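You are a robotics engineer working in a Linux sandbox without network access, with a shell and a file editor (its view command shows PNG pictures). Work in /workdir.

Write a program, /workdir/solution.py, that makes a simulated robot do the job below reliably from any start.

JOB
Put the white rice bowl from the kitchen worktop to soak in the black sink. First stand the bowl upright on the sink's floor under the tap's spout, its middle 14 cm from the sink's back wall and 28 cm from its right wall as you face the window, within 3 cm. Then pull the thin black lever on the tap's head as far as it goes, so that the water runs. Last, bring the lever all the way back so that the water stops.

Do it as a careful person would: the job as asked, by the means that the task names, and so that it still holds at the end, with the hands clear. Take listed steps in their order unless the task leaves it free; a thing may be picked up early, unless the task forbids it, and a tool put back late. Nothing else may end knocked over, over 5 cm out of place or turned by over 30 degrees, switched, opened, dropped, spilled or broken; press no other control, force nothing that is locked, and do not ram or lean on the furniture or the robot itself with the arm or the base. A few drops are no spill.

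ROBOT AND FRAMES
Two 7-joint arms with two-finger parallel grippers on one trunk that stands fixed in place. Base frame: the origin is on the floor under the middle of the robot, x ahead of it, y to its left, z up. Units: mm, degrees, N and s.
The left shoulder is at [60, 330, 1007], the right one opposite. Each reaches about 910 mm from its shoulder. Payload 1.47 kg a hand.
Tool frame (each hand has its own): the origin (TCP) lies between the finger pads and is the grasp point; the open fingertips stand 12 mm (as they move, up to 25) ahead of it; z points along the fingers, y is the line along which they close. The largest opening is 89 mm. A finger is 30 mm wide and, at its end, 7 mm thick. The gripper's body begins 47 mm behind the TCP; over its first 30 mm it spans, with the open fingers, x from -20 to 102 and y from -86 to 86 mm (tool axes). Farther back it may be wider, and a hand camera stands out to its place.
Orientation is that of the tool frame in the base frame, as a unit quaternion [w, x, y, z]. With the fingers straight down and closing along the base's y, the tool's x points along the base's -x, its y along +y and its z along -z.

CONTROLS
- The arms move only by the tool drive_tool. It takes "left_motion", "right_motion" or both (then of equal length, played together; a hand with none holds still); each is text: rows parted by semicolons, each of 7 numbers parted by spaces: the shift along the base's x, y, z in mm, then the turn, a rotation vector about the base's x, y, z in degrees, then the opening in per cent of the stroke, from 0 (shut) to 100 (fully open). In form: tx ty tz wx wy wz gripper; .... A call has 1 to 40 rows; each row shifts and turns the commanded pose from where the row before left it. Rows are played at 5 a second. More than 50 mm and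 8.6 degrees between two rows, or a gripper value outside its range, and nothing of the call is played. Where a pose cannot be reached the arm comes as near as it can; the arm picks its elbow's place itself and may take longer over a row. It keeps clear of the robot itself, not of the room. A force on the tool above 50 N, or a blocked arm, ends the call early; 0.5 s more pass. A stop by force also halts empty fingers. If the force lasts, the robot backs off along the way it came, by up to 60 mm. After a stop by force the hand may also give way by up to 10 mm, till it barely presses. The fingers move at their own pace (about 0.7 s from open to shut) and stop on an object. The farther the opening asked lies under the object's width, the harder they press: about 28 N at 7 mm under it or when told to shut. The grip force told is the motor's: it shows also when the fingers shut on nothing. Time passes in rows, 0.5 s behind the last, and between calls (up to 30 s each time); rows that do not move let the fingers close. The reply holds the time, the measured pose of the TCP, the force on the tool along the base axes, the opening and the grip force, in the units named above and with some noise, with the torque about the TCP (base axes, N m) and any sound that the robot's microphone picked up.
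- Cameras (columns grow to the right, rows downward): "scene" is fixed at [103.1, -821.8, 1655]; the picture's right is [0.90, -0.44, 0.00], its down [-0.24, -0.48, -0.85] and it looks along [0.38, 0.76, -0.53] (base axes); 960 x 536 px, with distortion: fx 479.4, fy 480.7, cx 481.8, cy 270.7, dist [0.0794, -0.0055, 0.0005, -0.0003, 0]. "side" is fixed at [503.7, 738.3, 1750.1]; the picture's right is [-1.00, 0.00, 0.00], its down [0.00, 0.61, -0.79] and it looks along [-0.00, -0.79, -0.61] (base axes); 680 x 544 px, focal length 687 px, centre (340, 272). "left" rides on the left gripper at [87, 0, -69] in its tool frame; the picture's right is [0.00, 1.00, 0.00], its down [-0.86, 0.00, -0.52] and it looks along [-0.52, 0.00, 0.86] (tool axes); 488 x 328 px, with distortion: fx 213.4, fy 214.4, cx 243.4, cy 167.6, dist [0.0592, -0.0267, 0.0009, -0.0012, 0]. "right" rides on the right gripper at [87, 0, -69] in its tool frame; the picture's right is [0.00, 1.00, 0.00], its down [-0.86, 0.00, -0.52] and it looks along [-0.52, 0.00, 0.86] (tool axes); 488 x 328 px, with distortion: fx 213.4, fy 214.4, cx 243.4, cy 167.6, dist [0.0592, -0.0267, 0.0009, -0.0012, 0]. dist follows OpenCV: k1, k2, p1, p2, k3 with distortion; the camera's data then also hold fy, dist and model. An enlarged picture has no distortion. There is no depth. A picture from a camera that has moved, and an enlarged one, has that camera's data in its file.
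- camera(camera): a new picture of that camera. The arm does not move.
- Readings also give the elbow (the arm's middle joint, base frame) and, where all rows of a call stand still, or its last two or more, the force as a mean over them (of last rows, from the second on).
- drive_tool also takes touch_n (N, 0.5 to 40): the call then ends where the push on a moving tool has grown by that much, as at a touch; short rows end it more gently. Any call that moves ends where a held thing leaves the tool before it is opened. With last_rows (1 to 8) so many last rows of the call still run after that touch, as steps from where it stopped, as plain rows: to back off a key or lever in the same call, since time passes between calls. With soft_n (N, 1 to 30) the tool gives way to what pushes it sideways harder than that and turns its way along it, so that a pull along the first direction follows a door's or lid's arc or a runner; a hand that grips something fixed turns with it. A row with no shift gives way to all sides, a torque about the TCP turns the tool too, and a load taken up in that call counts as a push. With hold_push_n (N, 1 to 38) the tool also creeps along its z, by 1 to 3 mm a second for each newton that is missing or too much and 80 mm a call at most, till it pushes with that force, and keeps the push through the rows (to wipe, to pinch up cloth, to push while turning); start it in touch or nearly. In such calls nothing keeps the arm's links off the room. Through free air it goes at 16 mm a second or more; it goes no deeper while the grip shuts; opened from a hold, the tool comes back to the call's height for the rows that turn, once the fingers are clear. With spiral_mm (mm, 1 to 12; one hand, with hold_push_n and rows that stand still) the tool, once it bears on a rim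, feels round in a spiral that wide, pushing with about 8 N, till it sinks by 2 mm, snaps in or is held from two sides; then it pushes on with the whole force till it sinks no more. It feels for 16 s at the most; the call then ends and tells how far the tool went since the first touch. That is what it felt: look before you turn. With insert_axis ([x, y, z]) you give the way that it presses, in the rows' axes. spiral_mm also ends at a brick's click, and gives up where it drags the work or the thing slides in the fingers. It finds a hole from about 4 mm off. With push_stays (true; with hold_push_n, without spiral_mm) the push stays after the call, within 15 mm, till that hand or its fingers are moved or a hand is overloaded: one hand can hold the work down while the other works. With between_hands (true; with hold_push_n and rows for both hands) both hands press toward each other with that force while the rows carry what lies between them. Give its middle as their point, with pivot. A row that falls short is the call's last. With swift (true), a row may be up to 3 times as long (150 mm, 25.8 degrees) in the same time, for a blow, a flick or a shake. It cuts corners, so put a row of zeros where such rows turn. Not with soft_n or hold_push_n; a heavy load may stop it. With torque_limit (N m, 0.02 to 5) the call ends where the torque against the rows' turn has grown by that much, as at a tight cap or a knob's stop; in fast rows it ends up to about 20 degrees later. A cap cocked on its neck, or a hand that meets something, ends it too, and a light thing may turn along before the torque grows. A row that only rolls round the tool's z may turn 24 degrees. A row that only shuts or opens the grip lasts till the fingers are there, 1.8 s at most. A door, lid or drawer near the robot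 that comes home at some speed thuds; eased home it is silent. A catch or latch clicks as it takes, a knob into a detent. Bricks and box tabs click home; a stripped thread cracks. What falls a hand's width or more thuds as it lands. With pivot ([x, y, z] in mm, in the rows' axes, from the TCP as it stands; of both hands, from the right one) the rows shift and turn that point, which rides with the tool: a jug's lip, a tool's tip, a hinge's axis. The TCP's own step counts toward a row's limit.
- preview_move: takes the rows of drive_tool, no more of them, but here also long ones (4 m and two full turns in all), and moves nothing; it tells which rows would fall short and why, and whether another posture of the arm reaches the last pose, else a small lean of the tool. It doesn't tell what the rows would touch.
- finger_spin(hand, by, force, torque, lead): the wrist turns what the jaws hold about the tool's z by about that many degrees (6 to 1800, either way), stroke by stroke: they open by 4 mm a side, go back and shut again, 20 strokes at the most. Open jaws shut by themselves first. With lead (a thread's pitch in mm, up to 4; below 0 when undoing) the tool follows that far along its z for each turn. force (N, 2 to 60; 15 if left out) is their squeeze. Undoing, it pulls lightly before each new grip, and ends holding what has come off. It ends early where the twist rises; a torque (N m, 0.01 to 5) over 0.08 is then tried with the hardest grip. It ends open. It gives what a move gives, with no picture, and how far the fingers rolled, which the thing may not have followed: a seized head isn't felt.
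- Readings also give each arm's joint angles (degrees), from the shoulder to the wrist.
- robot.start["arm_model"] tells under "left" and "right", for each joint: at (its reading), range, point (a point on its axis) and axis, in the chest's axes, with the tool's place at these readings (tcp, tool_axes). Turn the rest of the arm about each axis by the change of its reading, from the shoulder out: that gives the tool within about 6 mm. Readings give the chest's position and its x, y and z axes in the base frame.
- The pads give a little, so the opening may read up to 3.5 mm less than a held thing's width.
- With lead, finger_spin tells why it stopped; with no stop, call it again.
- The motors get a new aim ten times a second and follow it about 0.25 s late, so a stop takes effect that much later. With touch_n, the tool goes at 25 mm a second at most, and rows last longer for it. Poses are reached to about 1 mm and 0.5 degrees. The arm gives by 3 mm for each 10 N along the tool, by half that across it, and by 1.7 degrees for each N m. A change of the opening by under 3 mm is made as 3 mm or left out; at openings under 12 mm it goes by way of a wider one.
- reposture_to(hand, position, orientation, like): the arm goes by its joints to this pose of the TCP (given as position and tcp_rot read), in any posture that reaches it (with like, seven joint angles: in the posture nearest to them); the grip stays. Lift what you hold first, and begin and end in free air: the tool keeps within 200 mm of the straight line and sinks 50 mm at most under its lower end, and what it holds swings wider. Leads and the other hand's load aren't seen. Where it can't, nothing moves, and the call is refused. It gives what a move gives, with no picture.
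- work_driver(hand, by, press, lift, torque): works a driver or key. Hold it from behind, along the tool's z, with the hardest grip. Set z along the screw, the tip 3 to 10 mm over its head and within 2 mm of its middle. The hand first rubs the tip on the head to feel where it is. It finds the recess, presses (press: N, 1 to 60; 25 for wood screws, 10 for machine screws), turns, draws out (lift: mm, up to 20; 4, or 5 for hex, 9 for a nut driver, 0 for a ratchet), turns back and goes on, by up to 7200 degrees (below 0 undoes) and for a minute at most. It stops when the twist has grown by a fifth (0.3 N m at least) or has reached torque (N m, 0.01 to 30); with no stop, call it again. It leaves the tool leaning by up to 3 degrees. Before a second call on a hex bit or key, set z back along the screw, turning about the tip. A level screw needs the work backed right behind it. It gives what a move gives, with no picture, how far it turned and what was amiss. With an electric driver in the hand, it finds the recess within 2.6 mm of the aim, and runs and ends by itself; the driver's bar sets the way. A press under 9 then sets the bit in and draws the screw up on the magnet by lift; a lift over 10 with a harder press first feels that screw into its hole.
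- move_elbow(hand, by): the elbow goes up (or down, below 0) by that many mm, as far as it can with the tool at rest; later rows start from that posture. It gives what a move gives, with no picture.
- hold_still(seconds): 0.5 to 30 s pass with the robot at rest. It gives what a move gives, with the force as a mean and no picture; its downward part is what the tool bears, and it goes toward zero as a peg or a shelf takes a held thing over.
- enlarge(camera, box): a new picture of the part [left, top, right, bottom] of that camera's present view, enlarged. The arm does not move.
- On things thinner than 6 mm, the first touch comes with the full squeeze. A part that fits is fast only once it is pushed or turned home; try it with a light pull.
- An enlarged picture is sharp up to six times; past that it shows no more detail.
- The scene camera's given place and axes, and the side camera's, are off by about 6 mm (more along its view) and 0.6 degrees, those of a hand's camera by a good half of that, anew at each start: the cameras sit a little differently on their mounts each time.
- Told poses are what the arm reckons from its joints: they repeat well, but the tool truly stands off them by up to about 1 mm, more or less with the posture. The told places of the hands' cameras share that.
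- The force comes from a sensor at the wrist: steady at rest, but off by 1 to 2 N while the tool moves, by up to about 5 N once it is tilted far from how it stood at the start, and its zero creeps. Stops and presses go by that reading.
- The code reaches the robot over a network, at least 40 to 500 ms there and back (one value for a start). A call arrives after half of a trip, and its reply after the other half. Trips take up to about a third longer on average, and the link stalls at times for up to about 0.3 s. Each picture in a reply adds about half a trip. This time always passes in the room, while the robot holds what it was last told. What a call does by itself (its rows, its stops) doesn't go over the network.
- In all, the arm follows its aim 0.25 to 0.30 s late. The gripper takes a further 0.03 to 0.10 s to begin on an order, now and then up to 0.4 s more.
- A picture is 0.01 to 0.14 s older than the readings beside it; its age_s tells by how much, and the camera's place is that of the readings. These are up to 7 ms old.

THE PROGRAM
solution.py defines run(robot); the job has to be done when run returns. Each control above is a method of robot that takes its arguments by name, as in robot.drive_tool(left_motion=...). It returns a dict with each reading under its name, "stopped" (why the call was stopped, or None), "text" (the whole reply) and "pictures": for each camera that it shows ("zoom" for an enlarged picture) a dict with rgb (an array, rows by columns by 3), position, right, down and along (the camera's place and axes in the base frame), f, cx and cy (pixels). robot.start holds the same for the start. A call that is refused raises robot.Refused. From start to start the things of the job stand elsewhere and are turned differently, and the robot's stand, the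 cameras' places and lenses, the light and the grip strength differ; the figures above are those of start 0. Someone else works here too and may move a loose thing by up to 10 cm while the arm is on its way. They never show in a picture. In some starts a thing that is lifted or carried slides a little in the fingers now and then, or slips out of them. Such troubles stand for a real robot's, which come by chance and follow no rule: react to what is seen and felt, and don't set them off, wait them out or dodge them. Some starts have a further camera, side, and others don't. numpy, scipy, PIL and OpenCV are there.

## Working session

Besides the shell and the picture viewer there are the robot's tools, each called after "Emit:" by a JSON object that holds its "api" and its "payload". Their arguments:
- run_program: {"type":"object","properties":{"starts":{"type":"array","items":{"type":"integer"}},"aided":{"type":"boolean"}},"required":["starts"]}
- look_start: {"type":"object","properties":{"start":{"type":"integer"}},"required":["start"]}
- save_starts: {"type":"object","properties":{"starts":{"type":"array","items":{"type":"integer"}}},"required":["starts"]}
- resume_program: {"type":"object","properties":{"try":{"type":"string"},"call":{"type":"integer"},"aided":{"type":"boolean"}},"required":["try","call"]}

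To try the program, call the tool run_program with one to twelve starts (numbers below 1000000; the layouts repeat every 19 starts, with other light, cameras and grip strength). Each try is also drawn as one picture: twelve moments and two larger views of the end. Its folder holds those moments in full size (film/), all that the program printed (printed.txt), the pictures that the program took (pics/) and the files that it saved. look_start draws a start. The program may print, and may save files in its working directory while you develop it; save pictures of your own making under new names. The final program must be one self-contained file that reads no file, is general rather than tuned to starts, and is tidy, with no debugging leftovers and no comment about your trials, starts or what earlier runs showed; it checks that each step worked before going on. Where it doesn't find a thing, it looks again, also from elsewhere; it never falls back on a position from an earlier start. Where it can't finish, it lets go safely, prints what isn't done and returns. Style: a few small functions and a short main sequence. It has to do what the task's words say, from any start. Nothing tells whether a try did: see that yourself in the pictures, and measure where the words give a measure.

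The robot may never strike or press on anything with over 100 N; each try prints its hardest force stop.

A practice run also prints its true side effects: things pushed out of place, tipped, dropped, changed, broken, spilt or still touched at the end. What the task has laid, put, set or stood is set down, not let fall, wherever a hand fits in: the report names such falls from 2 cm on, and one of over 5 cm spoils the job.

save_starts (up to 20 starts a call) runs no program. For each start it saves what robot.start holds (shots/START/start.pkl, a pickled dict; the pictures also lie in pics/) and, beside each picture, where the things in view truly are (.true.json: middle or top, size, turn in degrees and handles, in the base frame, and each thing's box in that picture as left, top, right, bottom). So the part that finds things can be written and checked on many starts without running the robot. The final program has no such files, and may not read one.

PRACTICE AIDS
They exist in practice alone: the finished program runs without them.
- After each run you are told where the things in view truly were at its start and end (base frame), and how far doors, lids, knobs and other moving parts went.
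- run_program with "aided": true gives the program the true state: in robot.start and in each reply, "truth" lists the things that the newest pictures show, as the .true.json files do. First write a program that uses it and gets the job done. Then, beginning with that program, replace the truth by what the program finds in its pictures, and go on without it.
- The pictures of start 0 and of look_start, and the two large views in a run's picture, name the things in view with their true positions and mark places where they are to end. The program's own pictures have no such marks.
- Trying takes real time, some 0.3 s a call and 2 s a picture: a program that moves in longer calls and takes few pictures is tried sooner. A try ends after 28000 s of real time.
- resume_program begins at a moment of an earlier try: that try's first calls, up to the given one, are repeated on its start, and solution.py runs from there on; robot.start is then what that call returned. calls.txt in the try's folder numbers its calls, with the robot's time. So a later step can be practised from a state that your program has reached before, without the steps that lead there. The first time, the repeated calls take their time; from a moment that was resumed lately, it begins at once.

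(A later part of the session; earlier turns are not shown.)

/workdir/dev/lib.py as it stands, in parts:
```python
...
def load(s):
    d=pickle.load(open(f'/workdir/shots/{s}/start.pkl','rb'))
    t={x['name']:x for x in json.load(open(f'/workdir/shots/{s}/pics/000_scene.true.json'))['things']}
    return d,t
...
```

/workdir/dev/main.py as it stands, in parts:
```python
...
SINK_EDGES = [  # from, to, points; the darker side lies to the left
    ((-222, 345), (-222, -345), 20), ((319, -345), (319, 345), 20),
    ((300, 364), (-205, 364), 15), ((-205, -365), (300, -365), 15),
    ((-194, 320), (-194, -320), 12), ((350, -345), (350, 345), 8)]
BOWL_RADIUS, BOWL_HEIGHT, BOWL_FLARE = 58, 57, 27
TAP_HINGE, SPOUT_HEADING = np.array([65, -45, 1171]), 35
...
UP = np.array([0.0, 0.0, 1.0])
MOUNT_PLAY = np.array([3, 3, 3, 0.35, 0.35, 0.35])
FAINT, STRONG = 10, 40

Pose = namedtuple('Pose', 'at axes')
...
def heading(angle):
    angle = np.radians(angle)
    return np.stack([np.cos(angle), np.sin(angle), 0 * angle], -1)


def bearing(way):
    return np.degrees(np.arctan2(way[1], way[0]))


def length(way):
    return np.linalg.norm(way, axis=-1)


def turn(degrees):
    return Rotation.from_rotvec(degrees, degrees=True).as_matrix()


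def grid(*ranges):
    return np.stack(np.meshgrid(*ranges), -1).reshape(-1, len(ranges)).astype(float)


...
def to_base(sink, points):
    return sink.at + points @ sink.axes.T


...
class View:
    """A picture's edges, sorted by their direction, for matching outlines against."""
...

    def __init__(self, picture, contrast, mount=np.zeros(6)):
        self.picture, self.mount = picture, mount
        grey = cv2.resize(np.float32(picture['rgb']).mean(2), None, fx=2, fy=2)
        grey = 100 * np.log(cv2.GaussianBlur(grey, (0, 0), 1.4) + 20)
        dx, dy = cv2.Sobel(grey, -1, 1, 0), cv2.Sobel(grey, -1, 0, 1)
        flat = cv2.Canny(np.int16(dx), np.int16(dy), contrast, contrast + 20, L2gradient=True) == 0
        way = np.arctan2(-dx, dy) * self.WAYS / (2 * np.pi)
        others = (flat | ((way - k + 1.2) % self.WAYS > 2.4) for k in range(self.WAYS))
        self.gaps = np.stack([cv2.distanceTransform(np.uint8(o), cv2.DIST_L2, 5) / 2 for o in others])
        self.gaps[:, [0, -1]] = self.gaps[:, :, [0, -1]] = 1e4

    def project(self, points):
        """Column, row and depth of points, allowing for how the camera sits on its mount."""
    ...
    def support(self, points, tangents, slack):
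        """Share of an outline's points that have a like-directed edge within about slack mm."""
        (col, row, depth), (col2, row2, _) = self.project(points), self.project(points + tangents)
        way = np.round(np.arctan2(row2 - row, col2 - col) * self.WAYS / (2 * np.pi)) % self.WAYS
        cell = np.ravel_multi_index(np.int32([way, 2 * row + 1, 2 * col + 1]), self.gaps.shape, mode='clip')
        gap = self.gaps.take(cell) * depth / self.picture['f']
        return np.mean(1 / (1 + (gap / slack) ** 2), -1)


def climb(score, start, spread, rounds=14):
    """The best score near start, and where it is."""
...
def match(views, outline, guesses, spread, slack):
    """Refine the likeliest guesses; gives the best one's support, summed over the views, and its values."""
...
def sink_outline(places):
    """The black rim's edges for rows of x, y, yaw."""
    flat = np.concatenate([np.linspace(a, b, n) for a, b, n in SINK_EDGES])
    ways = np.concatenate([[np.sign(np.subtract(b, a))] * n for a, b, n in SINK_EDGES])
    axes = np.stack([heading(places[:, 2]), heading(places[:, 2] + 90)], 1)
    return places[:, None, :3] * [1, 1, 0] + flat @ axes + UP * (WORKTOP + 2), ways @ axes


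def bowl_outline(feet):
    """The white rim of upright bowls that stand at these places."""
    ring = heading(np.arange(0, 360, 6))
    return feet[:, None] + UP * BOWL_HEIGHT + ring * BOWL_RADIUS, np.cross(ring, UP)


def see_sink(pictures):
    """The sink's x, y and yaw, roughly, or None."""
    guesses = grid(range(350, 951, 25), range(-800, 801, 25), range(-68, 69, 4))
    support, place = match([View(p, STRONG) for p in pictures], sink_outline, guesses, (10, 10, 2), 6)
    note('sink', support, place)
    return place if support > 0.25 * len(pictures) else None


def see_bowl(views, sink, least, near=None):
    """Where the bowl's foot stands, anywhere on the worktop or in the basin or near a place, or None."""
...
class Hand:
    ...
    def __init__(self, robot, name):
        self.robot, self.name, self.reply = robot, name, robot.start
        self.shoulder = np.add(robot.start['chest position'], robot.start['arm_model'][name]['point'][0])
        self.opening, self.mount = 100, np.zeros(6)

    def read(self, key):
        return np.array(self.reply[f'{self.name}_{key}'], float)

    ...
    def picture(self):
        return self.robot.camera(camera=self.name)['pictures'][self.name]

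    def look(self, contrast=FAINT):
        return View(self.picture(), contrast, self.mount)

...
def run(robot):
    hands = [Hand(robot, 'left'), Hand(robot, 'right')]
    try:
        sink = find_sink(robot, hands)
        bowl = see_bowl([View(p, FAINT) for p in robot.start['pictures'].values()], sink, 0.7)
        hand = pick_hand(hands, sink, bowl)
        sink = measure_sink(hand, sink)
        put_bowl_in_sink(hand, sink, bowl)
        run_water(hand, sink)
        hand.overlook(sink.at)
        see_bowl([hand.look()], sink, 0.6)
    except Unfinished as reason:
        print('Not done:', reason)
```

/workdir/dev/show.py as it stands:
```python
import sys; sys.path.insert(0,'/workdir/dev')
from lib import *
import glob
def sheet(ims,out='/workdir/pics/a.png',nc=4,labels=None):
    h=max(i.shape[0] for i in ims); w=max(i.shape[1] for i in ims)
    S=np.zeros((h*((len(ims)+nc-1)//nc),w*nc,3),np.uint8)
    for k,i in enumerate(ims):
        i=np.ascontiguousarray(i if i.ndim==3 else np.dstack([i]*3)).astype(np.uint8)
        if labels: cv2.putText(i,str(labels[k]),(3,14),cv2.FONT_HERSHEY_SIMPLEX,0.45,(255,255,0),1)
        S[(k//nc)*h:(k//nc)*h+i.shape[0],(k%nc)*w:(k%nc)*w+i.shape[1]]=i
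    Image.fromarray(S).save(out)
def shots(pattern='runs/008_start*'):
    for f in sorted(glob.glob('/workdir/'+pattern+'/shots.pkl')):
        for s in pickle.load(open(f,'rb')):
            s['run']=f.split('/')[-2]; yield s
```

```bash
cd /workdir && cut -c1-260 runs/009_start4/log.txt; grep NOTE runs/009_start{0,9}/log.txt | cut -d: -f2-
```

```text
  NOTE sink 1.7 [795.28 265.38  -0.3 ]
  NOTE bowl 1.89 [ 612.48 -203.83  927.76]
1 repos right 1 {} t 16.6 p [ 116.5 -655.4 1287. ] F [ 0.1 -0.3 -0.2] w 88.8 q [-80 -12  -1  74   0 118   0] el [  57 -319 1304] (([609.0, -198.0, 959.0], 0), -0.0)  
2 repos left 1 {} t 20.2 p [ 389.1  301.2 1287. ] F [ 0.  -0.6 -0.2] w 88.8 q [  6 -12  -1  74   0 118   0] el [  49  332 1304] (([609.0, -198.0, 959.0], 0), -0.0)  
3 drive left 8 {} t 23.6 p [ 575.4  284.3 1347.6] F [-0.6 -0.2  0. ] w 0.0 q [  6 -14   0  89   0  60   0] el [  40  332 1304] (([609.0, -198.0, 959.0], 0), -0.0)  
4 camera left t None (([609.0, -198.0, 959.0], 0), -0.0)
  NOTE survey 0.55 [795.37 273.17   0.13]
  NOTE calib 1.32 [796.34 265.88   0.21   0.59  -1.88   7.2   -0.24   0.2   -0.26]
  NOTE grip -34.02 -1
5 drive left 18 {} t 29.9 p [ 526.  -146.1 1079.2] F [-0.2 -0.3  0. ] w 44.8 q [ 33  18  18  86 -15  51 -69] el [ 168  242 1270] (([609.0, -198.0, 959.0], 0), -0.0)  
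6 camera left t None (([609.0, -198.0, 959.0], 0), -0.0)
  NOTE bowl 0.97 [ 608.11 -197.19  928.57]
7 drive left 2 {} t 32.1 p [ 544.5 -153.4 1027.4] F [ 0.  -0.2 -0.1] w 44.8 q [ 33  23  17  88 -17  45 -68] el [ 186  231 1258] (([572.0, -237.0, 959.0], 0), -0.0)  
8 camera left t None (([572.0, -237.0, 959.0], 0), -0.0)
  NOTE bowl 0.77 [ 570.28 -235.56  929.15]
9 drive left 5 {} t 34.6 p [ 544.5 -153.5 1027.2] F [ 0.1 -0.3 -0.1] w 44.8 q [ 33  23  17  88 -17  45 -68] el [ 187  231 1258] (([572.0, -237.0, 959.0], 0), -0.0)  
10 drive left 4 {} t 36.1 p [ 525.8 -140.8 1070.7] F [ 0.1 -0.2 -0.1] w 44.8 q [ 32  17  18  88 -15  49 -69] el [ 166  245 1272] (([572.0, -237.0, 959.0], 0), -0.0)  
11 drive left 3 {} t 37.3 p [ 499.5 -123.1 1133. ] F [ 0.  -0.2 -0.5] w 44.8 q [ 31  11  19  87 -12  57 -71] el [ 140  262 1285] (([572.0, -237.0, 959.0], 0), -0.0)  
12 camera left t None (([572.0, -237.0, 959.0], 0), -0.0)
  NOTE bowl 0.92 [ 570.56 -235.93  930.75]
  NOTE grip -37.94 -1
13 drive left 4 {} t 39.7 p [ 487.6 -172.4 1083. ] F [ 0.  -0.3  0.1] w 44.8 q [ 34  17  20  87 -16  52 -68] el [ 159  240 1273] (([572.0, -237.0, 959.0], 0), -0.0)  
14 camera left t None (([572.0, -237.0, 959.0], 0), -0.0)
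  NOTE bowl 0.98 [ 570.1  -235.88  929.5 ]
15 drive left 2 {} t 41.9 p [ 508.8 -187.8 1027.1] F [ 0.2 -0.3 -0.6] w 44.8 q [ 35  23  19  87 -19  45 -67] el [ 182  223 1256] (([572.0, -237.0, 959.0], 0), -0.0)  
16 camera left t None (([572.0, -237.0, 959.0], 0), -0.0)
  NOTE bowl 0.86 [ 570.44 -236.18  928.76]
17 drive left 13 {'touch_n': 4} t 46.2 p [ 531.8 -206.1  974.6] F [-0.2  0.1  0. ] w 44.8 q [ 36  31  17  84 -22  41 -65] el [ 208  201 1231] (([572.0, -237.0, 959.0], 0), -0.0)  
18 camera left t None (([572.0, -237.0, 959.0], 0), -0.0)
  NOTE bowl 0.79 [ 571.08 -235.24  928.39]
19 drive left 5 {} t 49.3 p [ 531.9 -206.   976.5] F [0.1 0.2 2.3] w 7.6 q [ 36  31  17  84 -22  40 -65] el [ 207  202 1232] (([570.0, -235.0, 959.0], 1), -0.0)  
20 drive left 3 {} t 50.5 p [ 531.  -204.3 1000.2] F [-0.4  0.1 -1.3] w 7.6 q [ 36  30  19  81 -20  45 -67] el [ 205  205 1235] (([568.0, -234.0, 982.0], 2), -0.0)  
21 drive left 24 {} t 56.0 p [806.5 214.5 845.4] F [-0.5 -0.3 -1.3] w 7.6 q [  1  48  10  78 -14  28 -82] el [ 312  315 1165] (([853.0, 207.0, 827.0], 1), -0.0)  
22 drive left 18 {'touch_n': 3} t 59.4 p [807.1 214.2 822.1] F [-0.1 -0.2  0.1] w 7.6 q [  2  50   9  78 -14  25 -81] el [ 318  314 1155] (([854.0, 207.0, 804.0], 1), -0.0) stopped in row 14 (left hand): the force on the tool changed by as much as was asked; t
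23 drive left 5 {} t 61.4 p [807.1 214.2 822.1] F [-0.1 -0.2  0.1] w 35.2 q [  2  50   9  78 -14  25 -81] el [ 318  314 1155] (([854.0, 208.0, 804.0], 0), -0.0)  
24 drive left 4 {} t 63.0 p [783.8 217.6 866.1] F [-0.2 -0.5  0.1] w 35.2 q [  0  41  11  86 -14  26 -81] el [ 292  319 1193] (([854.0, 208.0, 804.0], 0), -0.0)  
25 drive left 2 {} t 64.2 p [752.2 223.  928.9] F [0.2 0.  0.1] w 35.2 q [ -2  30  13  93 -12  30 -82] el [ 252  325 1234] (([854.0, 208.0, 804.0], 0), -0.0)  
26 camera left t None (([854.0, 208.0, 804.0], 0), -0.0)
  NOTE bowl 0.96 [850.19 206.62 776.11]
27 drive left 20 {} t 70.5 p [ 712.7  238.5 1184.8] F [ 0.   0.  -0.5] w 88.8 q [-47  19  69 120  23 -38 -35] el [ 172  378 1279] (([854.0, 208.0, 804.0], 0), -0.0)  
28 camera left t None (([854.0, 208.0, 804.0], 0), -0.0)
29 drive left 9 {} t 76.3 p [ 856.3  245.3 1235.5] F [-0.4  0.  -0.2] w 31.6 q [ 40  40 -50  67  38  16  22] el [ 251  224 1209] (([854.0, 208.0, 804.0], 0), -0.0)  
30 drive left 9 {'touch_n': 5} t 78.9 p [ 897.8  246.8 1221. ] F [-0.5  0.   0.1] w 31.6 q [ 29  51 -47  49  38  21  26] el [ 297  243 1165] (([854.0, 208.0, 804.0], 0), -0.0)  
31 drive left 5 {'soft_n': 2} t 81.0 p [ 897.7  246.6 1220.9] F [-0.3 -0.6  0.5] w 9.6 q [ 29  51 -47  49  38  21  26] el [ 297  243 1165] (([854.0, 208.0, 804.0], 0), 0.1)  
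32 drive left 16 {'soft_n': 3} t 84.9 p [ 870.6  227.8 1237.1] F [-1.3 -2.4  1. ] w 9.6 q [ 34  50 -41  66  34 -23  12] el [ 287  217 1163] (([854.0, 208.0, 804.0], 0), 31.5)  
  NOTE lever 31.6 -0.01
33 drive left 2 {} t 85.9 p [ 869.1  226.7 1237.5] F [-2.1 -1.9  0.6] w 9.6 q [ 34  51 -41  66  33 -25  12] el [ 289  217 1160] (([854.0, 208.0, 804.0], 0), 33.0)  
  NOTE lever 33.17 -0.03
34 drive left 2 {} t 86.9 p [ 867.8  226.  1237.7] F [-0.8 -2.7  0.8] w 9.6 q [ 34  51 -41  66  33 -27  12] el [ 290  217 1159] (([854.0, 208.0, 804.0], 0), 34.3)  
  NOTE lever 34.52 -0.02
35 drive left 2 {} t 88.0 p [ 866.2  225.  1238. ] F [-0.9 -2.5  1.5] w 9.6 q [ 34  52 -41  66  33 -29  12] el [ 291  216 1156] (([854.0, 208.0, 804.0], 0), 35.9)  
  NOTE lever 36.19 -0.05
36 drive left 2 {} t 89.0 p [ 865.2  224.  1238.2] F [-1.2 -2.5  1.3] w 9.6 q [ 34  53 -41  66  32 -30  12] el [ 293  216 1154] (([854.0, 208.0, 804.0], 0), 37.1)  
  NOTE lever 37.32 -0.03
37 drive left 2 {} t 90.0 p [ 863.3  222.7 1238.2] F [ 0.2 -2.   2.4] w 9.6 q [ 33  53 -41  66  31 -32  12] el [ 295  217 1151] (([854.0, 208.0, 804.0], 0), 38.9)  
  NOTE lever 39.24 -0.06
38 drive left 2 {} t 91.1 p [ 862.4  222.1 1238.2] F [-0.3 -1.9  2.8] w 9.6 q [ 33  54 -41  66  31 -33  12] el [ 296  216 1148] (([854.0, 208.0, 804.0], 0), 40.0)  
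  NOTE lever 40.42 -0.19
39 drive left 2 {} t 92.2 p [ 862.6  222.1 1238.1] F [ 6.5 -1.1  4.3] w 9.6 q [ 33  55 -41  65  32 -34  12] el [ 299  216 1143] (([854.0, 208.0, 804.0], 0), 40.0)  
  NOTE lever 41.57 -0.89
40 drive left 5 {'soft_n': 3} t 93.8 p [ 862.6  222.1 1238.1] F [1.1 2.4 1.1] w 9.6 q [ 33  55 -42  65  33 -34  12] el [ 299  215 1142] (([854.0, 208.0, 804.0], 0), 40.0)  
41 drive left 16 {'soft_n': 3} t 97.6 p [ 891.1  241.9 1226.7] F [-2.6  2.9 -1.6] w 9.6 q [ 35  51 -51  58  42   7  21] el [ 287  221 1166] (([854.0, 208.0, 804.0], 0), 8.7)  
  NOTE lever 31.65 -0.1
42 drive left 2 {} t 98.6 p [ 892.6  242.4 1226. ] F [ 0.1  2.3 -1.7] w 9.6 q [ 34  51 -51  56  42  10  22] el [ 288  223 1166] (([854.0, 208.0, 804.0], 0), 7.3)  
  NOTE lever 33.16 -0.04
43 drive left 2 {} t 99.7 p [ 893.5  243.4 1224.8] F [-0.7  1.4 -1. ] w 9.6 q [ 34  51 -51  55  42  11  22] el [ 289  226 1166] (([854.0, 208.0, 804.0], 0), 6.0)  
  NOTE lever 34.69 0.01
44 drive left 2 {} t 100.7 p [ 894.6  244.1 1223.8] F [-1.1  1.4 -1.4] w 9.6 q [ 33  51 -51  54  42  14  23] el [ 291  228 1165] (([854.0, 208.0, 804.0], 0), 4.4)  
  NOTE lever 36.21 -0.08
45 drive left 2 {} t 101.7 p [ 895.8  244.9 1222.8] F [-0.8  1.  -1.8] w 9.6 q [ 32  51 -51  53  42  16  24] el [ 292  231 1165] (([854.0, 208.0, 804.0], 0), 3.1)  
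  NOTE lever 37.58 -0.05
46 drive left 2 {} t 102.7 p [ 896.7  245.6 1221.5] F [-0.5  1.  -2.2] w 9.6 q [ 31  51 -50  51  42  18  25] el [ 294  234 1164] (([854.0, 208.0, 804.0], 0), 1.6)  
  NOTE lever 39.11 -0.06
47 drive left 2 {} t 103.8 p [ 897.8  246.3 1220.5] F [-1.   0.7 -1.8] w 9.6 q [ 30  52 -50  50  42  20  26] el [ 296  238 1162] (([854.0, 208.0, 804.0], 0), 0.2)  
  NOTE lever 40.71 -0.05
48 drive left 2 {} t 104.8 p [ 898.   246.4 1220.5] F [-7.5  0.5 -2.7] w 9.6 q [ 30  52 -50  48  41  22  26] el [ 298  240 1162] (([854.0, 208.0, 804.0], 0), -0.0)  
  NOTE lever 41.65 -0.66
49 drive left 5 {'soft_n': 3} t 106.4 p [ 897.9  246.4 1220.5] F [ 2.7 -0.8  1.6] w 9.6 q [ 30  52 -49  49  42  22  25] el [ 297  240 1163] (([854.0, 208.0, 804.0], 0), 0.1)  
50 drive left 5 {} t 109.0 p [ 897.6  246.5 1218.6] F [-0.6 -0.2 -0.3] w 31.6 q [ 30  52 -50  49  41  21  26] el [ 297  239 1162] (([854.0, 208.0, 804.0], 0), 0.1)  
51 drive left 3 {} t 110.3 p [ 855.3  243.4 1232.8] F [-0.2 -0.9 -0.3] w 31.6 q [ 41  41 -52  67  40  16  22] el [ 250  219 1207] (([854.0, 208.0, 804.0], 0), 0.1)  
52 drive left 10 {} t 113.0 p [ 712.8  239.1 1186.8] F [-0.3  0.3 -0.3] w 88.4 q [ 47  10 -43 121  -5 -34  11] el [ 148  288 1288] (([854.0, 208.0, 804.0], 0), 0.1)  
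53 camera left t None (([854.0, 208.0, 804.0], 0), 0.1)
54 drive left 8 {} t 116.7 p [ 577.5  284.5 1345.9] F [ 0.6  0.  -0.9] w 88.4 q [-23 -15  22  89  10  60  -6] el [  39  300 1302] (([854.0, 208.0, 804.0], 0), 0.1)  
55 camera left t None (([854.0, 208.0, 804.0], 0), 0.1)
  NOTE bowl 0.73 [842.5  212.02 803.58]
  NOTE sink 2.02 [597.13  64.41   0.19]
  NOTE bowl 1.69 [ 417.19 -419.72  934.68]
  NOTE survey 0.72 [592.1   64.62  -0.14]
  NOTE calib 1.46 [594.84  64.91   0.1    1.23  -1.74   3.76   0.03  -0.02  -0.2 ]
  NOTE grip 25.89 -1
  NOTE bowl 0.93 [ 416.24 -415.96  931.15]
  NOTE bowl 0.85 [ 416.07 -416.39  931.39]
  NOTE bowl 0.66 [ 416.9  -416.11  930.52]
  NOTE bowl 0.98 [652.33   0.31 776.84]
  NOTE lever 31.16 -0.18
  NOTE lever 32.78 -0.12
  NOTE lever 34.33 -0.18
  NOTE lever 35.66 -0.21
  NOTE lever 37.38 -0.17
  NOTE lever 38.78 -0.21
  NOTE lever 40.09 -0.34
  NOTE lever 41.25 -0.77
  NOTE lever 32.01 0.02
  NOTE lever 33.53 -0.03
  NOTE lever 35.04 0.03
  NOTE lever 36.55 0.02
  NOTE lever 38.06 -0.04
  NOTE lever 39.7 0.01
  NOTE lever 40.91 -0.23
  NOTE lever 42.24 -0.59
  NOTE bowl 0.77 [642.88   1.69 799.63]
  NOTE sink 1.26 [660.85 462.07  45.48]
  NOTE bowl 1.22 [763.62   5.55 932.37]
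  NOTE survey 0.64 [658.03 467.8   45.13]
  NOTE calib 1.48 [658.35 466.93  45.26   0.38  -0.26  -4.96   0.1    0.19  -0.12]
  NOTE grip -14.74 -1
  NOTE bowl 0.98 [762.92  -2.98 929.53]
  NOTE bowl 0.9 [762.44  -3.47 930.05]
  NOTE bowl 0.8 [762.16  -3.53 929.15]
  NOTE bowl 0.94 [739.2  466.19 775.98]
  NOTE lever 31.87 -0.04
  NOTE lever 33.23 0.1
  NOTE lever 34.74 0.01
  NOTE lever 36.29 -0.07
  NOTE lever 37.88 -0.04
  NOTE lever 39.41 0.02
  NOTE lever 40.22 -0.33
  NOTE lever 41.11 -0.85
  NOTE lever 31.86 -0.03
  NOTE lever 33.64 -0.05
  NOTE lever 34.79 -0.02
  NOTE lever 36.57 -0.08
  NOTE lever 38.0 -0.07
  NOTE lever 39.41 -0.07
  NOTE lever 40.9 -0.07
  NOTE lever 41.83 -0.5
  NOTE bowl 0.81 [729.03 465.13 798.55]
```

```bash
cd /workdir && python3 -c "
import sys; sys.path.insert(0,'dev')
from show import *
ims=[]
for s in (0,4,9):
    S=pickle.load(open(f'runs/009_start{s}/shots.pkl','rb'))['shots']
    ims+=[cv2.resize(x['pic']['rgb'],(650,437)) for x in S[-3:]]
sheet(ims,nc=3)
"
```

```text
(no output)
```

View /workdir/pics/a.png

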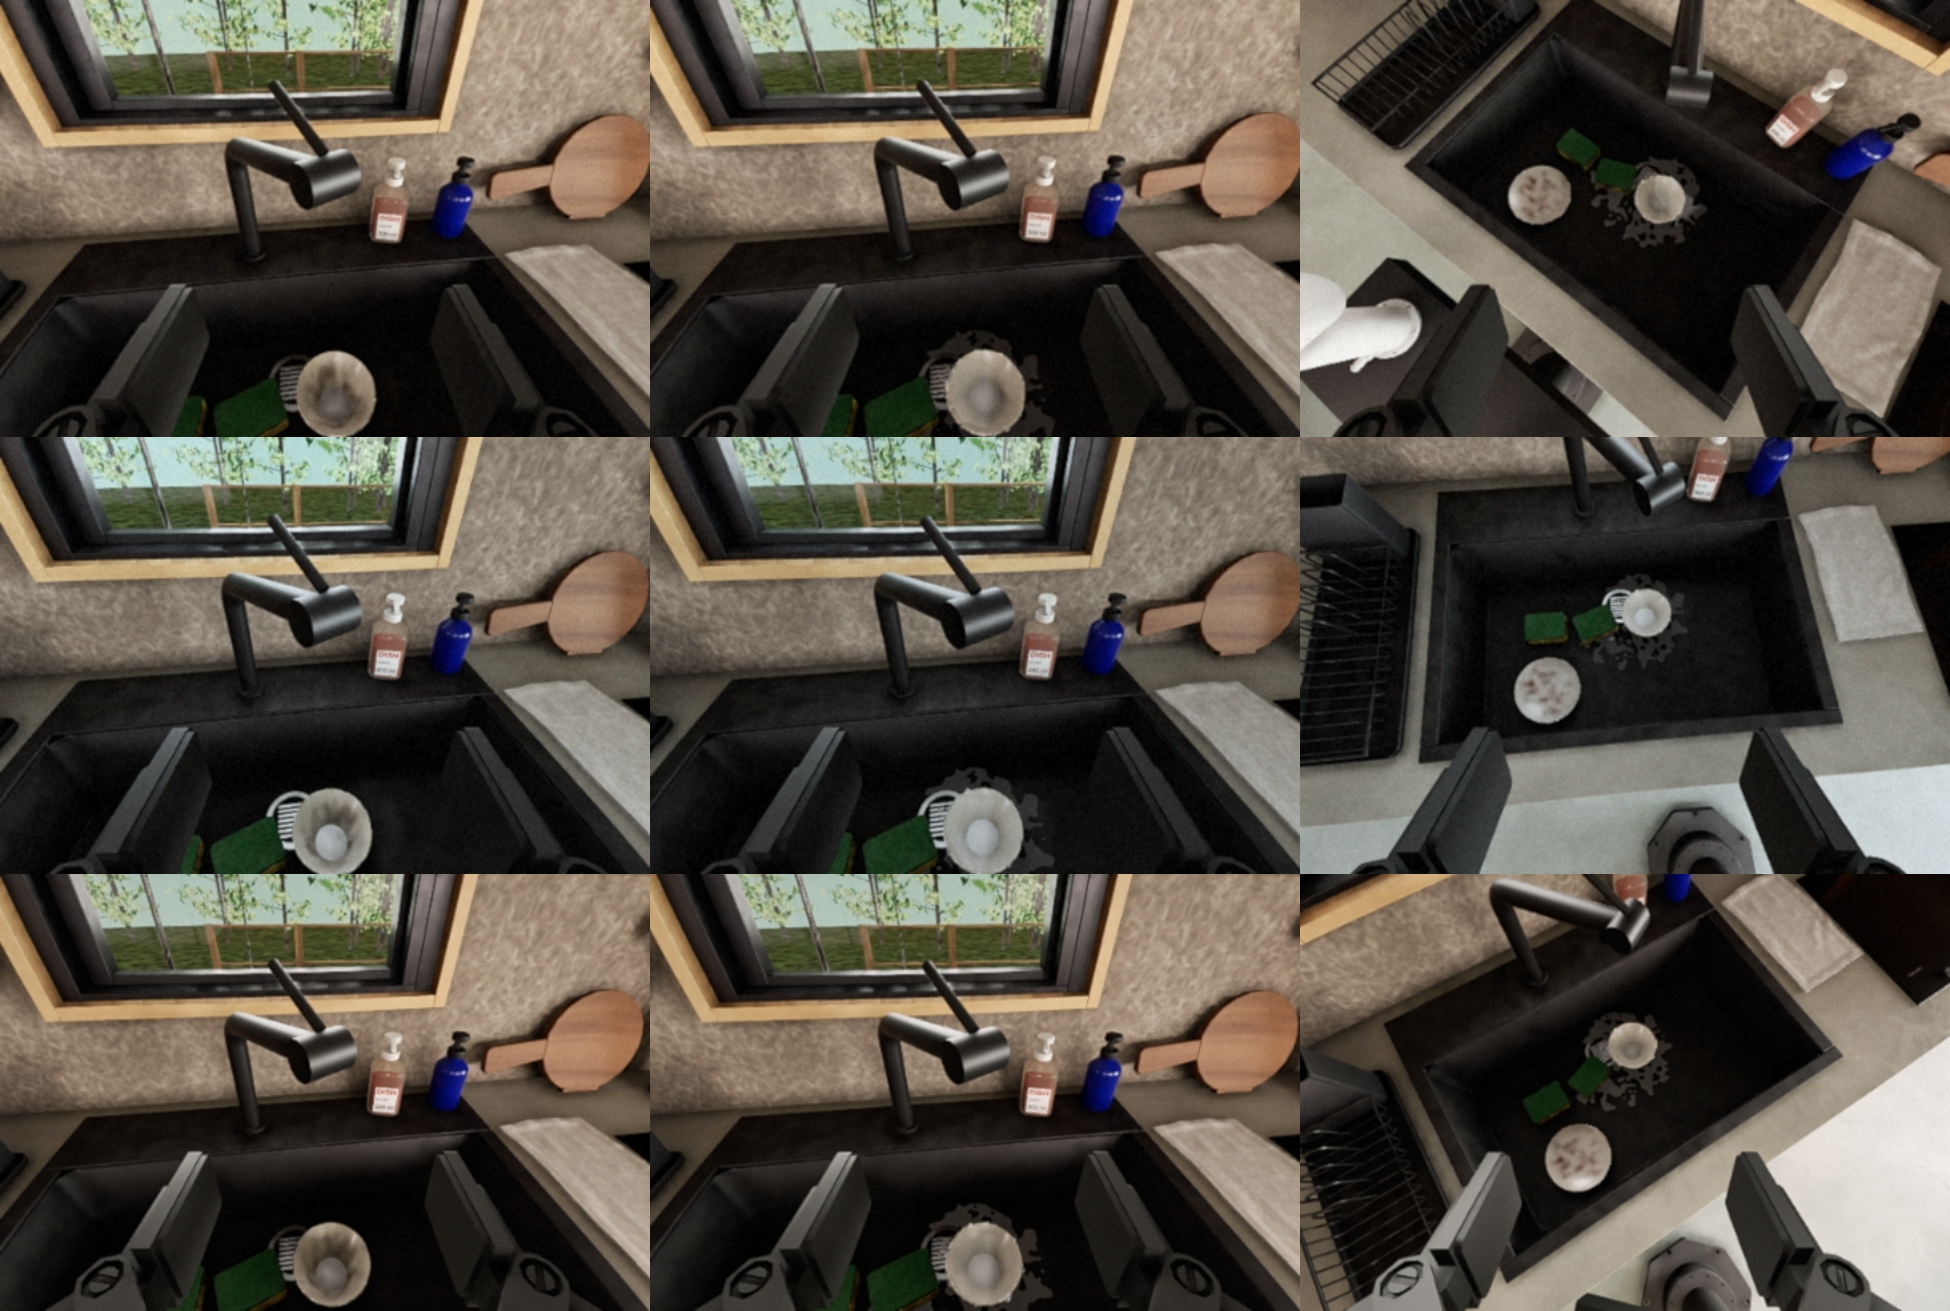

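```bash
cd /workdir && python3 - <<'EOF'
s=open('dev/main.py').read()
old=s[s.index("        grey = cv2.resize(np.float32"):s.index("        flat = cv2.Canny")]
new='''        grey = cv2.GaussianBlur(cv2.resize(np.float32(picture['rgb']).mean(2), None, fx=2, fy=2), (0, 0), 1.4)
        gain = 130 / (cv2.dilate(grey, np.ones((9, 9), np.uint8)) + 20)
        dx, dy = cv2.Sobel(grey, -1, 1, 0) * gain, cv2.Sobel(grey, -1, 0, 1) * gain
'''
s=s.replace(old,new)
open('dev/main.py','w').write(s)
EOF
cat > dev/off.py <<'EOF'
import sys,glob,pickle,time; sys.path.insert(0,'/workdir/dev')
from show import sheet,shots,load
import main as M
from main import *
NOTES=[]
M.note=lambda *a: NOTES.append(a)
np.set_printoptions(suppress=True,precision=2,linewidth=200)
def truesink(k): return Pose(np.array([*k['top'][:2],0.]),turn(UP*(k['yaw']+90)))
def things(r):
    t=r.get('truth') or []
    return {x['name']:x for x in (t['things'] if isinstance(t,dict) else t)}
def draw(view,pts,scale=1,col=(255,0,0),im=None):
    if im is None: im=cv2.resize(view.picture['rgb'],None,fx=scale,fy=scale,interpolation=cv2.INTER_CUBIC)
    c,r,_=view.project(pts)
    for a,b in zip(c.ravel(),r.ravel()): cv2.circle(im,(int((a+.5)*scale),int((b+.5)*scale)),1,col,-1)
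    return im
EOF
cat > dev/t6.py <<'EOF'
from off import *
D={}
for s in shots():
    if s['tag'] in('survey','pre110','placed'): D.setdefault(s['run'],[]).append(s)
R=[]
for run,ss in D.items():
    k=ss[0]['sink']; tr=np.array([*k['top'][:2],k['yaw']+90.])
    d,t=load(int(run.split('start')[1])); hand='right' if tr[1]<100 else 'left'
    R.append((run,tr,[View(p,STRONG) for p in (d['pictures'][hand],ss[0]['pic'],ss[1]['pic'])],ss))
for it in range(2):
    Ms=[]
    for run,tr,V,ss in R:
        o=sink_outline(tr[None])
        def score(m):
            for v in V: v.mount=m[:,None]
            return sum(v.support(*o,2.5) for v in V)-0.002*((m/MOUNT_PLAY)**2).sum(1)
        sc,m=climb(score,np.zeros(6),MOUNT_PLAY,20); Ms.append(m)
        for v in V: v.mount=m
    print('mounts mean',np.mean(Ms,0),'sd',np.std(Ms,0))
    E0=list(M.SINK_EDGES); new=[]
    for a,b,n in E0:
        ax=np.array([1,0]) if a[0]==b[0] else np.array([0,1]); best=[]; dd=np.arange(-6,6.1,.5)
        for d in dd:
            M.SINK_EDGES=[(a+ax*d,b+ax*d,n)]
            best.append(np.mean([v.support(*sink_outline(tr[None]),2)[0] for run,tr,V,ss in R for v in V[:2]]))
        d=dd[np.argmax(best)]; new.append((tuple(a+ax*d),tuple(b+ax*d),n)); print((a+ax*d)@ax,round(max(best),2),end=' | ')
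    M.SINK_EDGES=new; print()
for (run,tr,V,ss),m in zip(R,Ms):
    out=[]
    for s in (ss[0],ss[1],ss[-1]):
        if 'rice bowl' not in s['truth']: continue
        tb=s['truth']['rice bowl']; tb=np.array([*tb['centre'][:2],tb['foot_top_z'][0]])
        b=see_bowl([View(s['pic'],FAINT,m)],truesink(s['sink']),0,near=tb); out.append((round(float(NOTES[-1][1]),2),(b-tb).round(1).tolist()))
    print(run,out)
for s in (0,4,9):
    S=pickle.load(open(f'/workdir/runs/009_start{s}/shots.pkl','rb')); x=S['shots'][-1]
    tb=x['truth']['rice bowl']; tb=np.array([*tb['centre'][:2],tb['foot_top_z'][0]])
    b=see_bowl([View(x['pic'],FAINT)],truesink(things(S['start'])['kitchen sink']),0,near=tb); print(NOTES[-1][1],b-tb)
EOF
cd dev && python3 t6.py
```

```text
mounts mean [-0.67  1.94  0.76  0.02  0.11  0.02] sd [1.48 1.69 3.19 0.23 0.24 0.18]
-222.0 0.75 | 319.0 0.48 | 364.0 0.76 | -365.0 0.76 | -194.0 0.59 | 350.0 0.21 | 
mounts mean [-0.67  1.94  0.76  0.02  0.11  0.02] sd [1.48 1.69 3.19 0.23 0.24 0.18]
-222.0 0.75 | 319.0 0.48 | 364.0 0.76 | -365.0 0.76 | -194.0 0.59 | 350.0 0.21 | 
008_start0 [(0.3, [-1.8, 1.4, 0.3]), (0.97, [0.3, 0.0, -0.8]), (0.75, [-105.2, -74.6, 3.7])]
008_start1 [(0.12, [69.0, 118.4, 6.4]), (0.97, [-0.0, 2.2, -3.0]), (0.99, [0.2, 2.7, -2.8])]
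008_start10 [(0.82, [-5.4, 2.5, 2.0]), (0.99, [-1.6, 0.9, -2.1]), (0.99, [-0.1, 1.5, -1.3])]
008_start11 [(0.96, [-0.4, 5.9, 3.6]), (0.98, [0.4, 0.5, -0.5]), (0.72, [-133.6, 37.2, 18.2])]
008_start12 [(0.76, [-1.4, 4.3, 2.1]), (0.98, [1.2, 2.1, -1.3]), (0.99, [1.2, 1.7, -1.9])]
008_start2 [(0.93, [-0.9, 5.3, 3.2]), (0.97, [-0.1, 1.5, -2.1]), (0.98, [0.5, 1.4, -2.0])]
008_start3 [(0.65, [2.8, 8.1, 4.9]), (0.98, [1.7, 2.2, -2.7]), (0.98, [1.6, 3.1, -1.9])]
008_start5 [(0.75, [-1.2, 5.7, 2.5]), (0.97, [1.9, 1.8, -3.2]), (0.99, [2.2, 2.1, -3.4])]
008_start6 [(0.47, [-0.2, 8.9, 6.2]), (0.95, [0.7, 0.5, -2.0]), (0.99, [0.9, 0.9, -1.1])]
008_start7 [(0.25, [-2.1, 10.5, 9.8]), (0.99, [0.6, 2.6, -2.5]), (1.0, [0.1, 1.7, -2.5])]
008_start8 [(0.39, [0.1, 6.8, 0.2]), (0.99, [1.7, 5.0, -4.5]), (0.99, [1.7, 5.2, -4.7])]
008_start9 [(0.53, [-5.9, 7.3, 5.8]), (0.99, [0.8, 3.2, -2.6]), (0.97, [1.4, 4.2, -1.6])]
0.8350665085821984 [-6.89 -2.55 11.44]
0.7834116962346904 [-4.13  3.68 17.04]
0.8864147413212218 [-4.6   2.71  2.02]
```

```bash
cd /workdir && python3 - <<'EOF'
s=open('dev/main.py').read()
old=s[s.index("        gain = 130"):s.index("        way = np.arctan2(-dx")]
new='''        dx, dy = cv2.Sobel(grey, -1, 1, 0), cv2.Sobel(grey, -1, 0, 1)
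        flat = cv2.Canny(np.int16(dx), np.int16(dy), contrast, contrast + 25, L2gradient=True) == 0
'''
s=s.replace(old,new).replace("FAINT, STRONG = 10, 40","FAINT, STRONG = 18, 18")
open('dev/main.py','w').write(s)
EOF
cat > dev/t7.py <<'EOF'
from off import *
D={}
for s in shots():
    if s['tag'] in('survey','pre110','placed','pre50') : D.setdefault(s['run'],[]).append(s)
R=[]
for run,ss in D.items():
    k=ss[0]['sink']; tr=np.array([*k['top'][:2],k['yaw']+90.])
    d,t=load(int(run.split('start')[1])); hand='right' if tr[1]<100 else 'left'
    B=[(View(s['pic'],FAINT),np.array([*s['truth']['rice bowl']['centre'][:2],s['truth']['rice bowl']['foot_top_z'][0]])) for s in ss[-3:]]
    R.append((run,tr,[View(p,STRONG) for p in (d['pictures'][hand],ss[0]['pic'],ss[1]['pic'])],B))
def fit(z,rad):
    M.WORKTOP=z-2; M.BOWL_RADIUS=rad; Ms=[];S=[]
    for run,tr,V,B in R:
        o=sink_outline(tr[None]); ob=[bowl_outline(b[None]) for v,b in B]
        def score(m):
            for v in V+[b[0] for b in B]: v.mount=m[:,None]
            return sum(v.support(*o,2.5) for v in V)+.5*sum(b[0].support(*x,2) for b,x in zip(B,ob))-0.002*((m/MOUNT_PLAY)**2).sum(1)
        sc,m=climb(score,np.zeros(6),MOUNT_PLAY,18); Ms.append(m); S.append(sc)
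        for v in V: v.mount=m
    print(z,rad,'score',np.mean(S).round(4),'mounts mean',np.mean(Ms,0),'sd',np.std(Ms,0),flush=True)
def dims():
    E0=list(M.SINK_EDGES); new=[]
    for a,b,n in E0:
        ax=np.array([1,0]) if a[0]==b[0] else np.array([0,1]); best=[]; dd=np.arange(-6,6.1,.5)
        for d in dd:
            M.SINK_EDGES=[(a+ax*d,b+ax*d,n)]
            best.append(np.mean([v.support(*sink_outline(tr[None]),2)[0] for run,tr,V,ss in R for v in V[:2]]))
        d=dd[np.argmax(best)]; new.append((tuple(a+ax*d),tuple(b+ax*d),n)); print((a+ax*d)@ax,round(max(best),2),end=' | ')
    M.SINK_EDGES=new; print()
for z,rad in ((932,58),(932,57.4),(934,57.4),(934,58),(930,57.4)):
    fit(z,rad); dims(); fit(z,rad)
EOF
cat > dev/t8.py <<'EOF'
from off import *
for s in range(19):
    d,t=load(s); k=t['kitchen sink']; tr=np.array([*k['top'][:2],k['yaw']+90])
    V=[View(d['pictures'][c],STRONG) for c in ('scene','left','right')]
    g=grid(range(350, 951, 25), range(-800, 801, 25), range(-68, 69, 4))
    sc,b=match(V,sink_outline,g,(10,10,2),6)
    sc2,b2=match(V,sink_outline,g[(abs(g-tr)>[150,150,20]).any(1)],(10,10,2),6)
    print(s,b-tr,round(sc,2),'| other',b2-tr,round(sc2,2),flush=True)
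EOF
cd dev && (python3 t8.py > /tmp/t8.txt &) ; python3 t7.py; sleep 120; cat /tmp/t8.txt
```

```text
0 [ 1.09 -1.12  0.19] 1.91 | other [  0.4  209.95   0.41] 1.21
1 [ 1.89 -1.65 -0.04] 1.58 | other [   2.85 -188.17    0.14] 1.05
2 [ 0.54  1.74 -0.55] 1.53 | other [-2.45  0.4   0.27] 1.51
3 [2.28 2.42 0.49] 1.48 | other [ -3.02 214.64   1.42] 0.96
4 [ 0.03  1.05 -0.21] 1.67 | other [ 0.    1.66 -0.18] 1.66
5 [-7.31  4.56  0.36] 1.33 | other [ 3.7   5.51 -0.22] 1.25
6 [-0.82 -0.53 -0.36] 1.39 | other [-1.61 -0.21 -0.4 ] 1.37
7 [ 2.99 -3.78  0.5 ] 1.54 | other [ 2.48 -3.6   0.4 ] 1.54
8 [ 1.03 -9.17  0.04] 1.91 | other [ 1.04 -9.34  0.07] 1.91
9 [ 2.27 -6.4   0.16] 1.33 | other [155.13  81.03 -89.9 ] 0.88
10 [-12.55  -0.43  -0.09] 1.07 | other [ 352.21 -364.67    0.57] 0.74
11 [ 1.52 -4.27 -0.25] 1.35 | other [  1.74 211.95   0.68] 0.79bash:  2491 Killed                     python3 t7.py
```

```bash
cd /workdir && free -m | head -2; cat /sys/fs/cgroup/memory.max 2>/dev/null; python3 - <<'EOF'
s=open('dev/main.py').read()
s=s.replace("""np.stack([cv2.distanceTransform(np.uint8(o), cv2.DIST_L2, 5) / 2 for o in others])
        self.gaps[:, [0, -1]] = self.gaps[:, :, [0, -1]] = 1e4""","""np.stack([cv2.convertScaleAbs(cv2.distanceTransform(np.uint8(o), cv2.DIST_L2, 5), alpha=4) for o in others])
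        self.gaps[:, [0, -1]] = self.gaps[:, :, [0, -1]] = 255""")
s=s.replace("""        gap = self.gaps.take(cell) * depth / self.picture['f']
        return np.mean(1 / (1 + (gap / slack) ** 2), -1)""","""        gap = self.gaps.take(cell)
        return np.mean((gap < 255) / (1 + (gap / 8 * depth / self.picture['f'] / slack) ** 2), -1)""")
open('dev/main.py','w').write(s)
EOF
cd dev; python3 t7.py; tail -7 /tmp/t8.txt
```

```text
               total        used        free      shared  buff/cache   available
Mem:            3984         662        3364          13         162        3321
932 58 score 2.8858 mounts mean [-1.52  1.06 -0.46 -0.06  0.17  0.01] sd [1.37 1.81 3.13 0.24 0.25 0.18]
-222.0 0.73 | 320.0 0.43 | 364.0 0.7 | -365.0 0.77 | -194.0 0.54 | 350.5 0.25 | 
932 58 score 2.9093 mounts mean [-1.39  1.15 -0.62 -0.04  0.16  0.02] sd [1.32 1.72 3.09 0.25 0.24 0.19]
932 57.4 score 2.9726 mounts mean [-1.6   1.13 -0.01 -0.05  0.18  0.03] sd [1.39 1.84 3.17 0.24 0.23 0.18]
-222.0 0.74 | 320.0 0.46 | 364.0 0.69 | -365.0 0.78 | -194.0 0.55 | 350.5 0.26 | 
932 57.4 score 2.9726 mounts mean [-1.6   1.13 -0.01 -0.05  0.18  0.03] sd [1.39 1.84 3.17 0.24 0.23 0.18]
934 57.4 score 2.9125 mounts mean [-1.22  1.34 -1.37 -0.05  0.15  0.09] sd [1.39 1.76 3.2  0.21 0.21 0.18]
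-223.0 0.71 | 320.0 0.45 | 364.0 0.71 | -365.0 0.78 | -195.5 0.53 | 349.0 0.24 | 
934 57.4 score 2.946 mounts mean [-1.14  1.31 -1.45 -0.05  0.14  0.03] sd [1.38 1.84 3.22 0.23 0.22 0.19]
934 58 score 2.9708 mounts mean [-0.9   1.35 -2.21 -0.05  0.13  0.01] sd [1.38 1.8  3.11 0.22 0.23 0.19]
-223.0 0.75 | 320.0 0.46 | 364.0 0.71 | -365.0 0.8 | -195.5 0.56 | 349.5 0.25 | 
934 58 score 2.9736 mounts mean [-0.92  1.36 -2.22 -0.05  0.13  0.02] sd [1.36 1.8  3.05 0.22 0.23 0.18]
930 57.4 score 2.7795 mounts mean [-1.88  0.97  0.88 -0.    0.21 -0.08] sd [1.45 1.61 3.16 0.25 0.21 0.19]
-222.5 0.68 | 321.5 0.41 | 364.0 0.65 | -365.5 0.69 | -194.0 0.55 | 351.5 0.21 | 
930 57.4 score 2.8743 mounts mean [-1.92  1.04  0.72 -0.01  0.22  0.  ] sd [1.27 1.64 3.21 0.24 0.26 0.19]
12 [-1.56  2.01 -0.19] 1.75 | other [-2.05  1.74 -0.07] 1.74
13 [ 4.63 -1.86  0.23] 1.69 | other [  5.19 198.68  -0.17] 1.1
14 [-4.4  -1.86  0.78] 1.21 | other [   0.22 -135.01   -0.49] 0.88
15 [-5.47 -4.7  -0.58] 1.31 | other [   0.4  -531.35    0.56] 0.84
16 [-1.44 -2.02 -0.01] 1.68 | other [-3.29 -2.17  0.13] 1.63
17 [ 1.44 -2.95 -0.2 ] 1.62 | other [  2.18 192.03  -0.25] 1.11
18 [-0.42 -6.34 -0.5 ] 1.26 | other [  4.97 199.18  -1.9 ] 0.9
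```

```bash
cd /workdir && python3 - <<'EOF'
s=open('dev/main.py').read()
s=s.replace("FAINT, STRONG = 18, 18\n","")
s=s.replace("def __init__(self, picture, contrast, mount=np.zeros(6)):","def __init__(self, picture, mount=np.zeros(6)):")
s=s.replace("contrast, contrast + 25, L2","18, 43, L2")
s=s.replace("def look(self, contrast=FAINT):\n        return View(self.picture(), contrast, self.mount)","def look(self):\n        return View(self.picture(), self.mount)")
s=s.replace(", STRONG)",")").replace(", FAINT)",")")
s=s.replace("((319, -345), (319, 345), 20)","((320, -345), (320, 345), 20)").replace("BOWL_FLARE = 58,","BOWL_FLARE = 57.5,")
open('dev/main.py','w').write(s)
EOF
cat > dev/t9.py <<'EOF'
from off import *
def tap_outline(taps,eye,L=215,rs=15,rr=15,rh=20,rrod=5,h0=19,slope=33,parts=range(4)):
    hinge=taps[:,:3]*[1,1,0]+UP*1171; out=heading(taps[:,2]); axis=np.cross(out,UP); up=out*0+UP
    def tip(a): a=np.radians(a)[:,None]; return out*np.cos(a)+UP*np.sin(a)
    P=[(hinge+tip(taps[:,3]+90)*h0,tip(taps[:,3]+slope),(10,70),rrod),(hinge,axis,(-22,22),rh),(hinge,out,(60,L-20),rs),(hinge+out*L,-up,(40,150),rr)]
    pts=[];tan=[]
    for i in parts:
        start,way,span,r=P[i]
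        line=start[:,None]+way[:,None]*np.linspace(*span,10)[:,None]
        side=np.cross(way[:,None],line-eye); side*=r/length(side)[...,None]
        pts+=[line+side,line-side]; tan+=[line*0+way[:,None],line*0-way[:,None]]
    return np.concatenate(pts,1),np.concatenate(tan,1)
import re
V=[]
for s in (0,4,9):
    S=pickle.load(open(f'/workdir/runs/009_start{s}/shots.pkl','rb')); x=S['shots'][-3]
    m=np.array(re.search(r'calib \S+ \[(.*)\]',open(f'/workdir/runs/009_start{s}/log.txt').read()).group(1).split(),float)[3:]
    k=truesink(things(S['start'])['kitchen sink']); t=np.r_[to_base(k,TAP_HINGE)[:2],bearing(k.axes[:,0])+35,0]
    V.append((View(x['pic'],m),t))
def sup(sign=1,**kw):
    r=[]
    for v,t in V:
        p,tn=tap_outline(t[None],v.picture['position'],**kw); r.append(v.support(p,tn*sign,1.5)[0])
    return round(np.mean(r),2)
print(sup(1),sup(-1))
sg=1 if sup(1)>sup(-1) else -1
print([(L,sup(sg,L=L,parts=[3])) for L in range(190,250,3)])
L=max(range(190,250),key=lambda L:sup(sg,L=L,parts=[3])); print(L)
for k,vals,p in (('rr',np.arange(12,18),3),('rs',np.arange(12,18),2),('rh',np.arange(17,24),1),('rrod',np.arange(3.5,6.6,.5),0),('h0',np.arange(15,24),0),('slope',np.arange(30,37),0)):
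    print(k,[(float(x),float(sup(sg,L=L,parts=[p],**{k:x}))) for x in vals])
sheet([draw(v,tap_outline(t[None],v.picture['position'],L=L)[0],4)[200:850,600:1200] for v,t in V],nc=3)
for v,t in V:
    f=lambda x:(lambda p,tn:(p,tn*sg))(*tap_outline(x,v.picture['position'],L=L))
    sc,b=match([v],f,t+grid(range(-30,31,5),range(-30,31,5),range(-8,9,2),range(0,41,8))+[1,2,.5,0],(2,2,1,2),1.5); print(sc,b-t)
EOF
cd dev; python3 t9.py
```

```text
0.08 0.28
[(190, np.float64(0.08)), (193, np.float64(0.07)), (196, np.float64(0.04)), (199, np.float64(0.03)), (202, np.float64(0.02)), (205, np.float64(0.01)), (208, np.float64(0.01)), (211, np.float64(0.01)), (214, np.float64(0.01)), (217, np.float64(0.01)), (220, np.float64(0.01)), (223, np.float64(0.01)), (226, np.float64(0.01)), (229, np.float64(0.01)), (232, np.float64(0.02)), (235, np.float64(0.01)), (238, np.float64(0.01)), (241, np.float64(0.01)), (244, np.float64(0.02)), (247, np.float64(0.02))]
190
rr [(12.0, 0.04), (13.0, 0.05), (14.0, 0.07), (15.0, 0.08), (16.0, 0.06), (17.0, 0.04)]
rs [(12.0, 0.02), (13.0, 0.02), (14.0, 0.02), (15.0, 0.02), (16.0, 0.03), (17.0, 0.04)]
rh [(17.0, 0.26), (18.0, 0.33), (19.0, 0.4), (20.0, 0.39), (21.0, 0.3), (22.0, 0.2), (23.0, 0.12)]
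rrod [(3.5, 0.7), (4.0, 0.76), (4.5, 0.74), (5.0, 0.69), (5.5, 0.58), (6.0, 0.46), (6.5, 0.35)]
h0 [(15.0, 0.39), (16.0, 0.51), (17.0, 0.6), (18.0, 0.66), (19.0, 0.69), (20.0, 0.66), (21.0, 0.6), (22.0, 0.5), (23.0, 0.4)]
slope [(30.0, 0.6), (31.0, 0.65), (32.0, 0.67), (33.0, 0.69), (34.0, 0.66), (35.0, 0.62), (36.0, 0.58)]
0.5278374334551804 [36.73  4.01 -2.65 -4.39]
0.5026816879736036 [32.3   3.49 -2.24 -5.63]
0.5103632691039716 [20.96 26.95 -2.59 -5.47]
```

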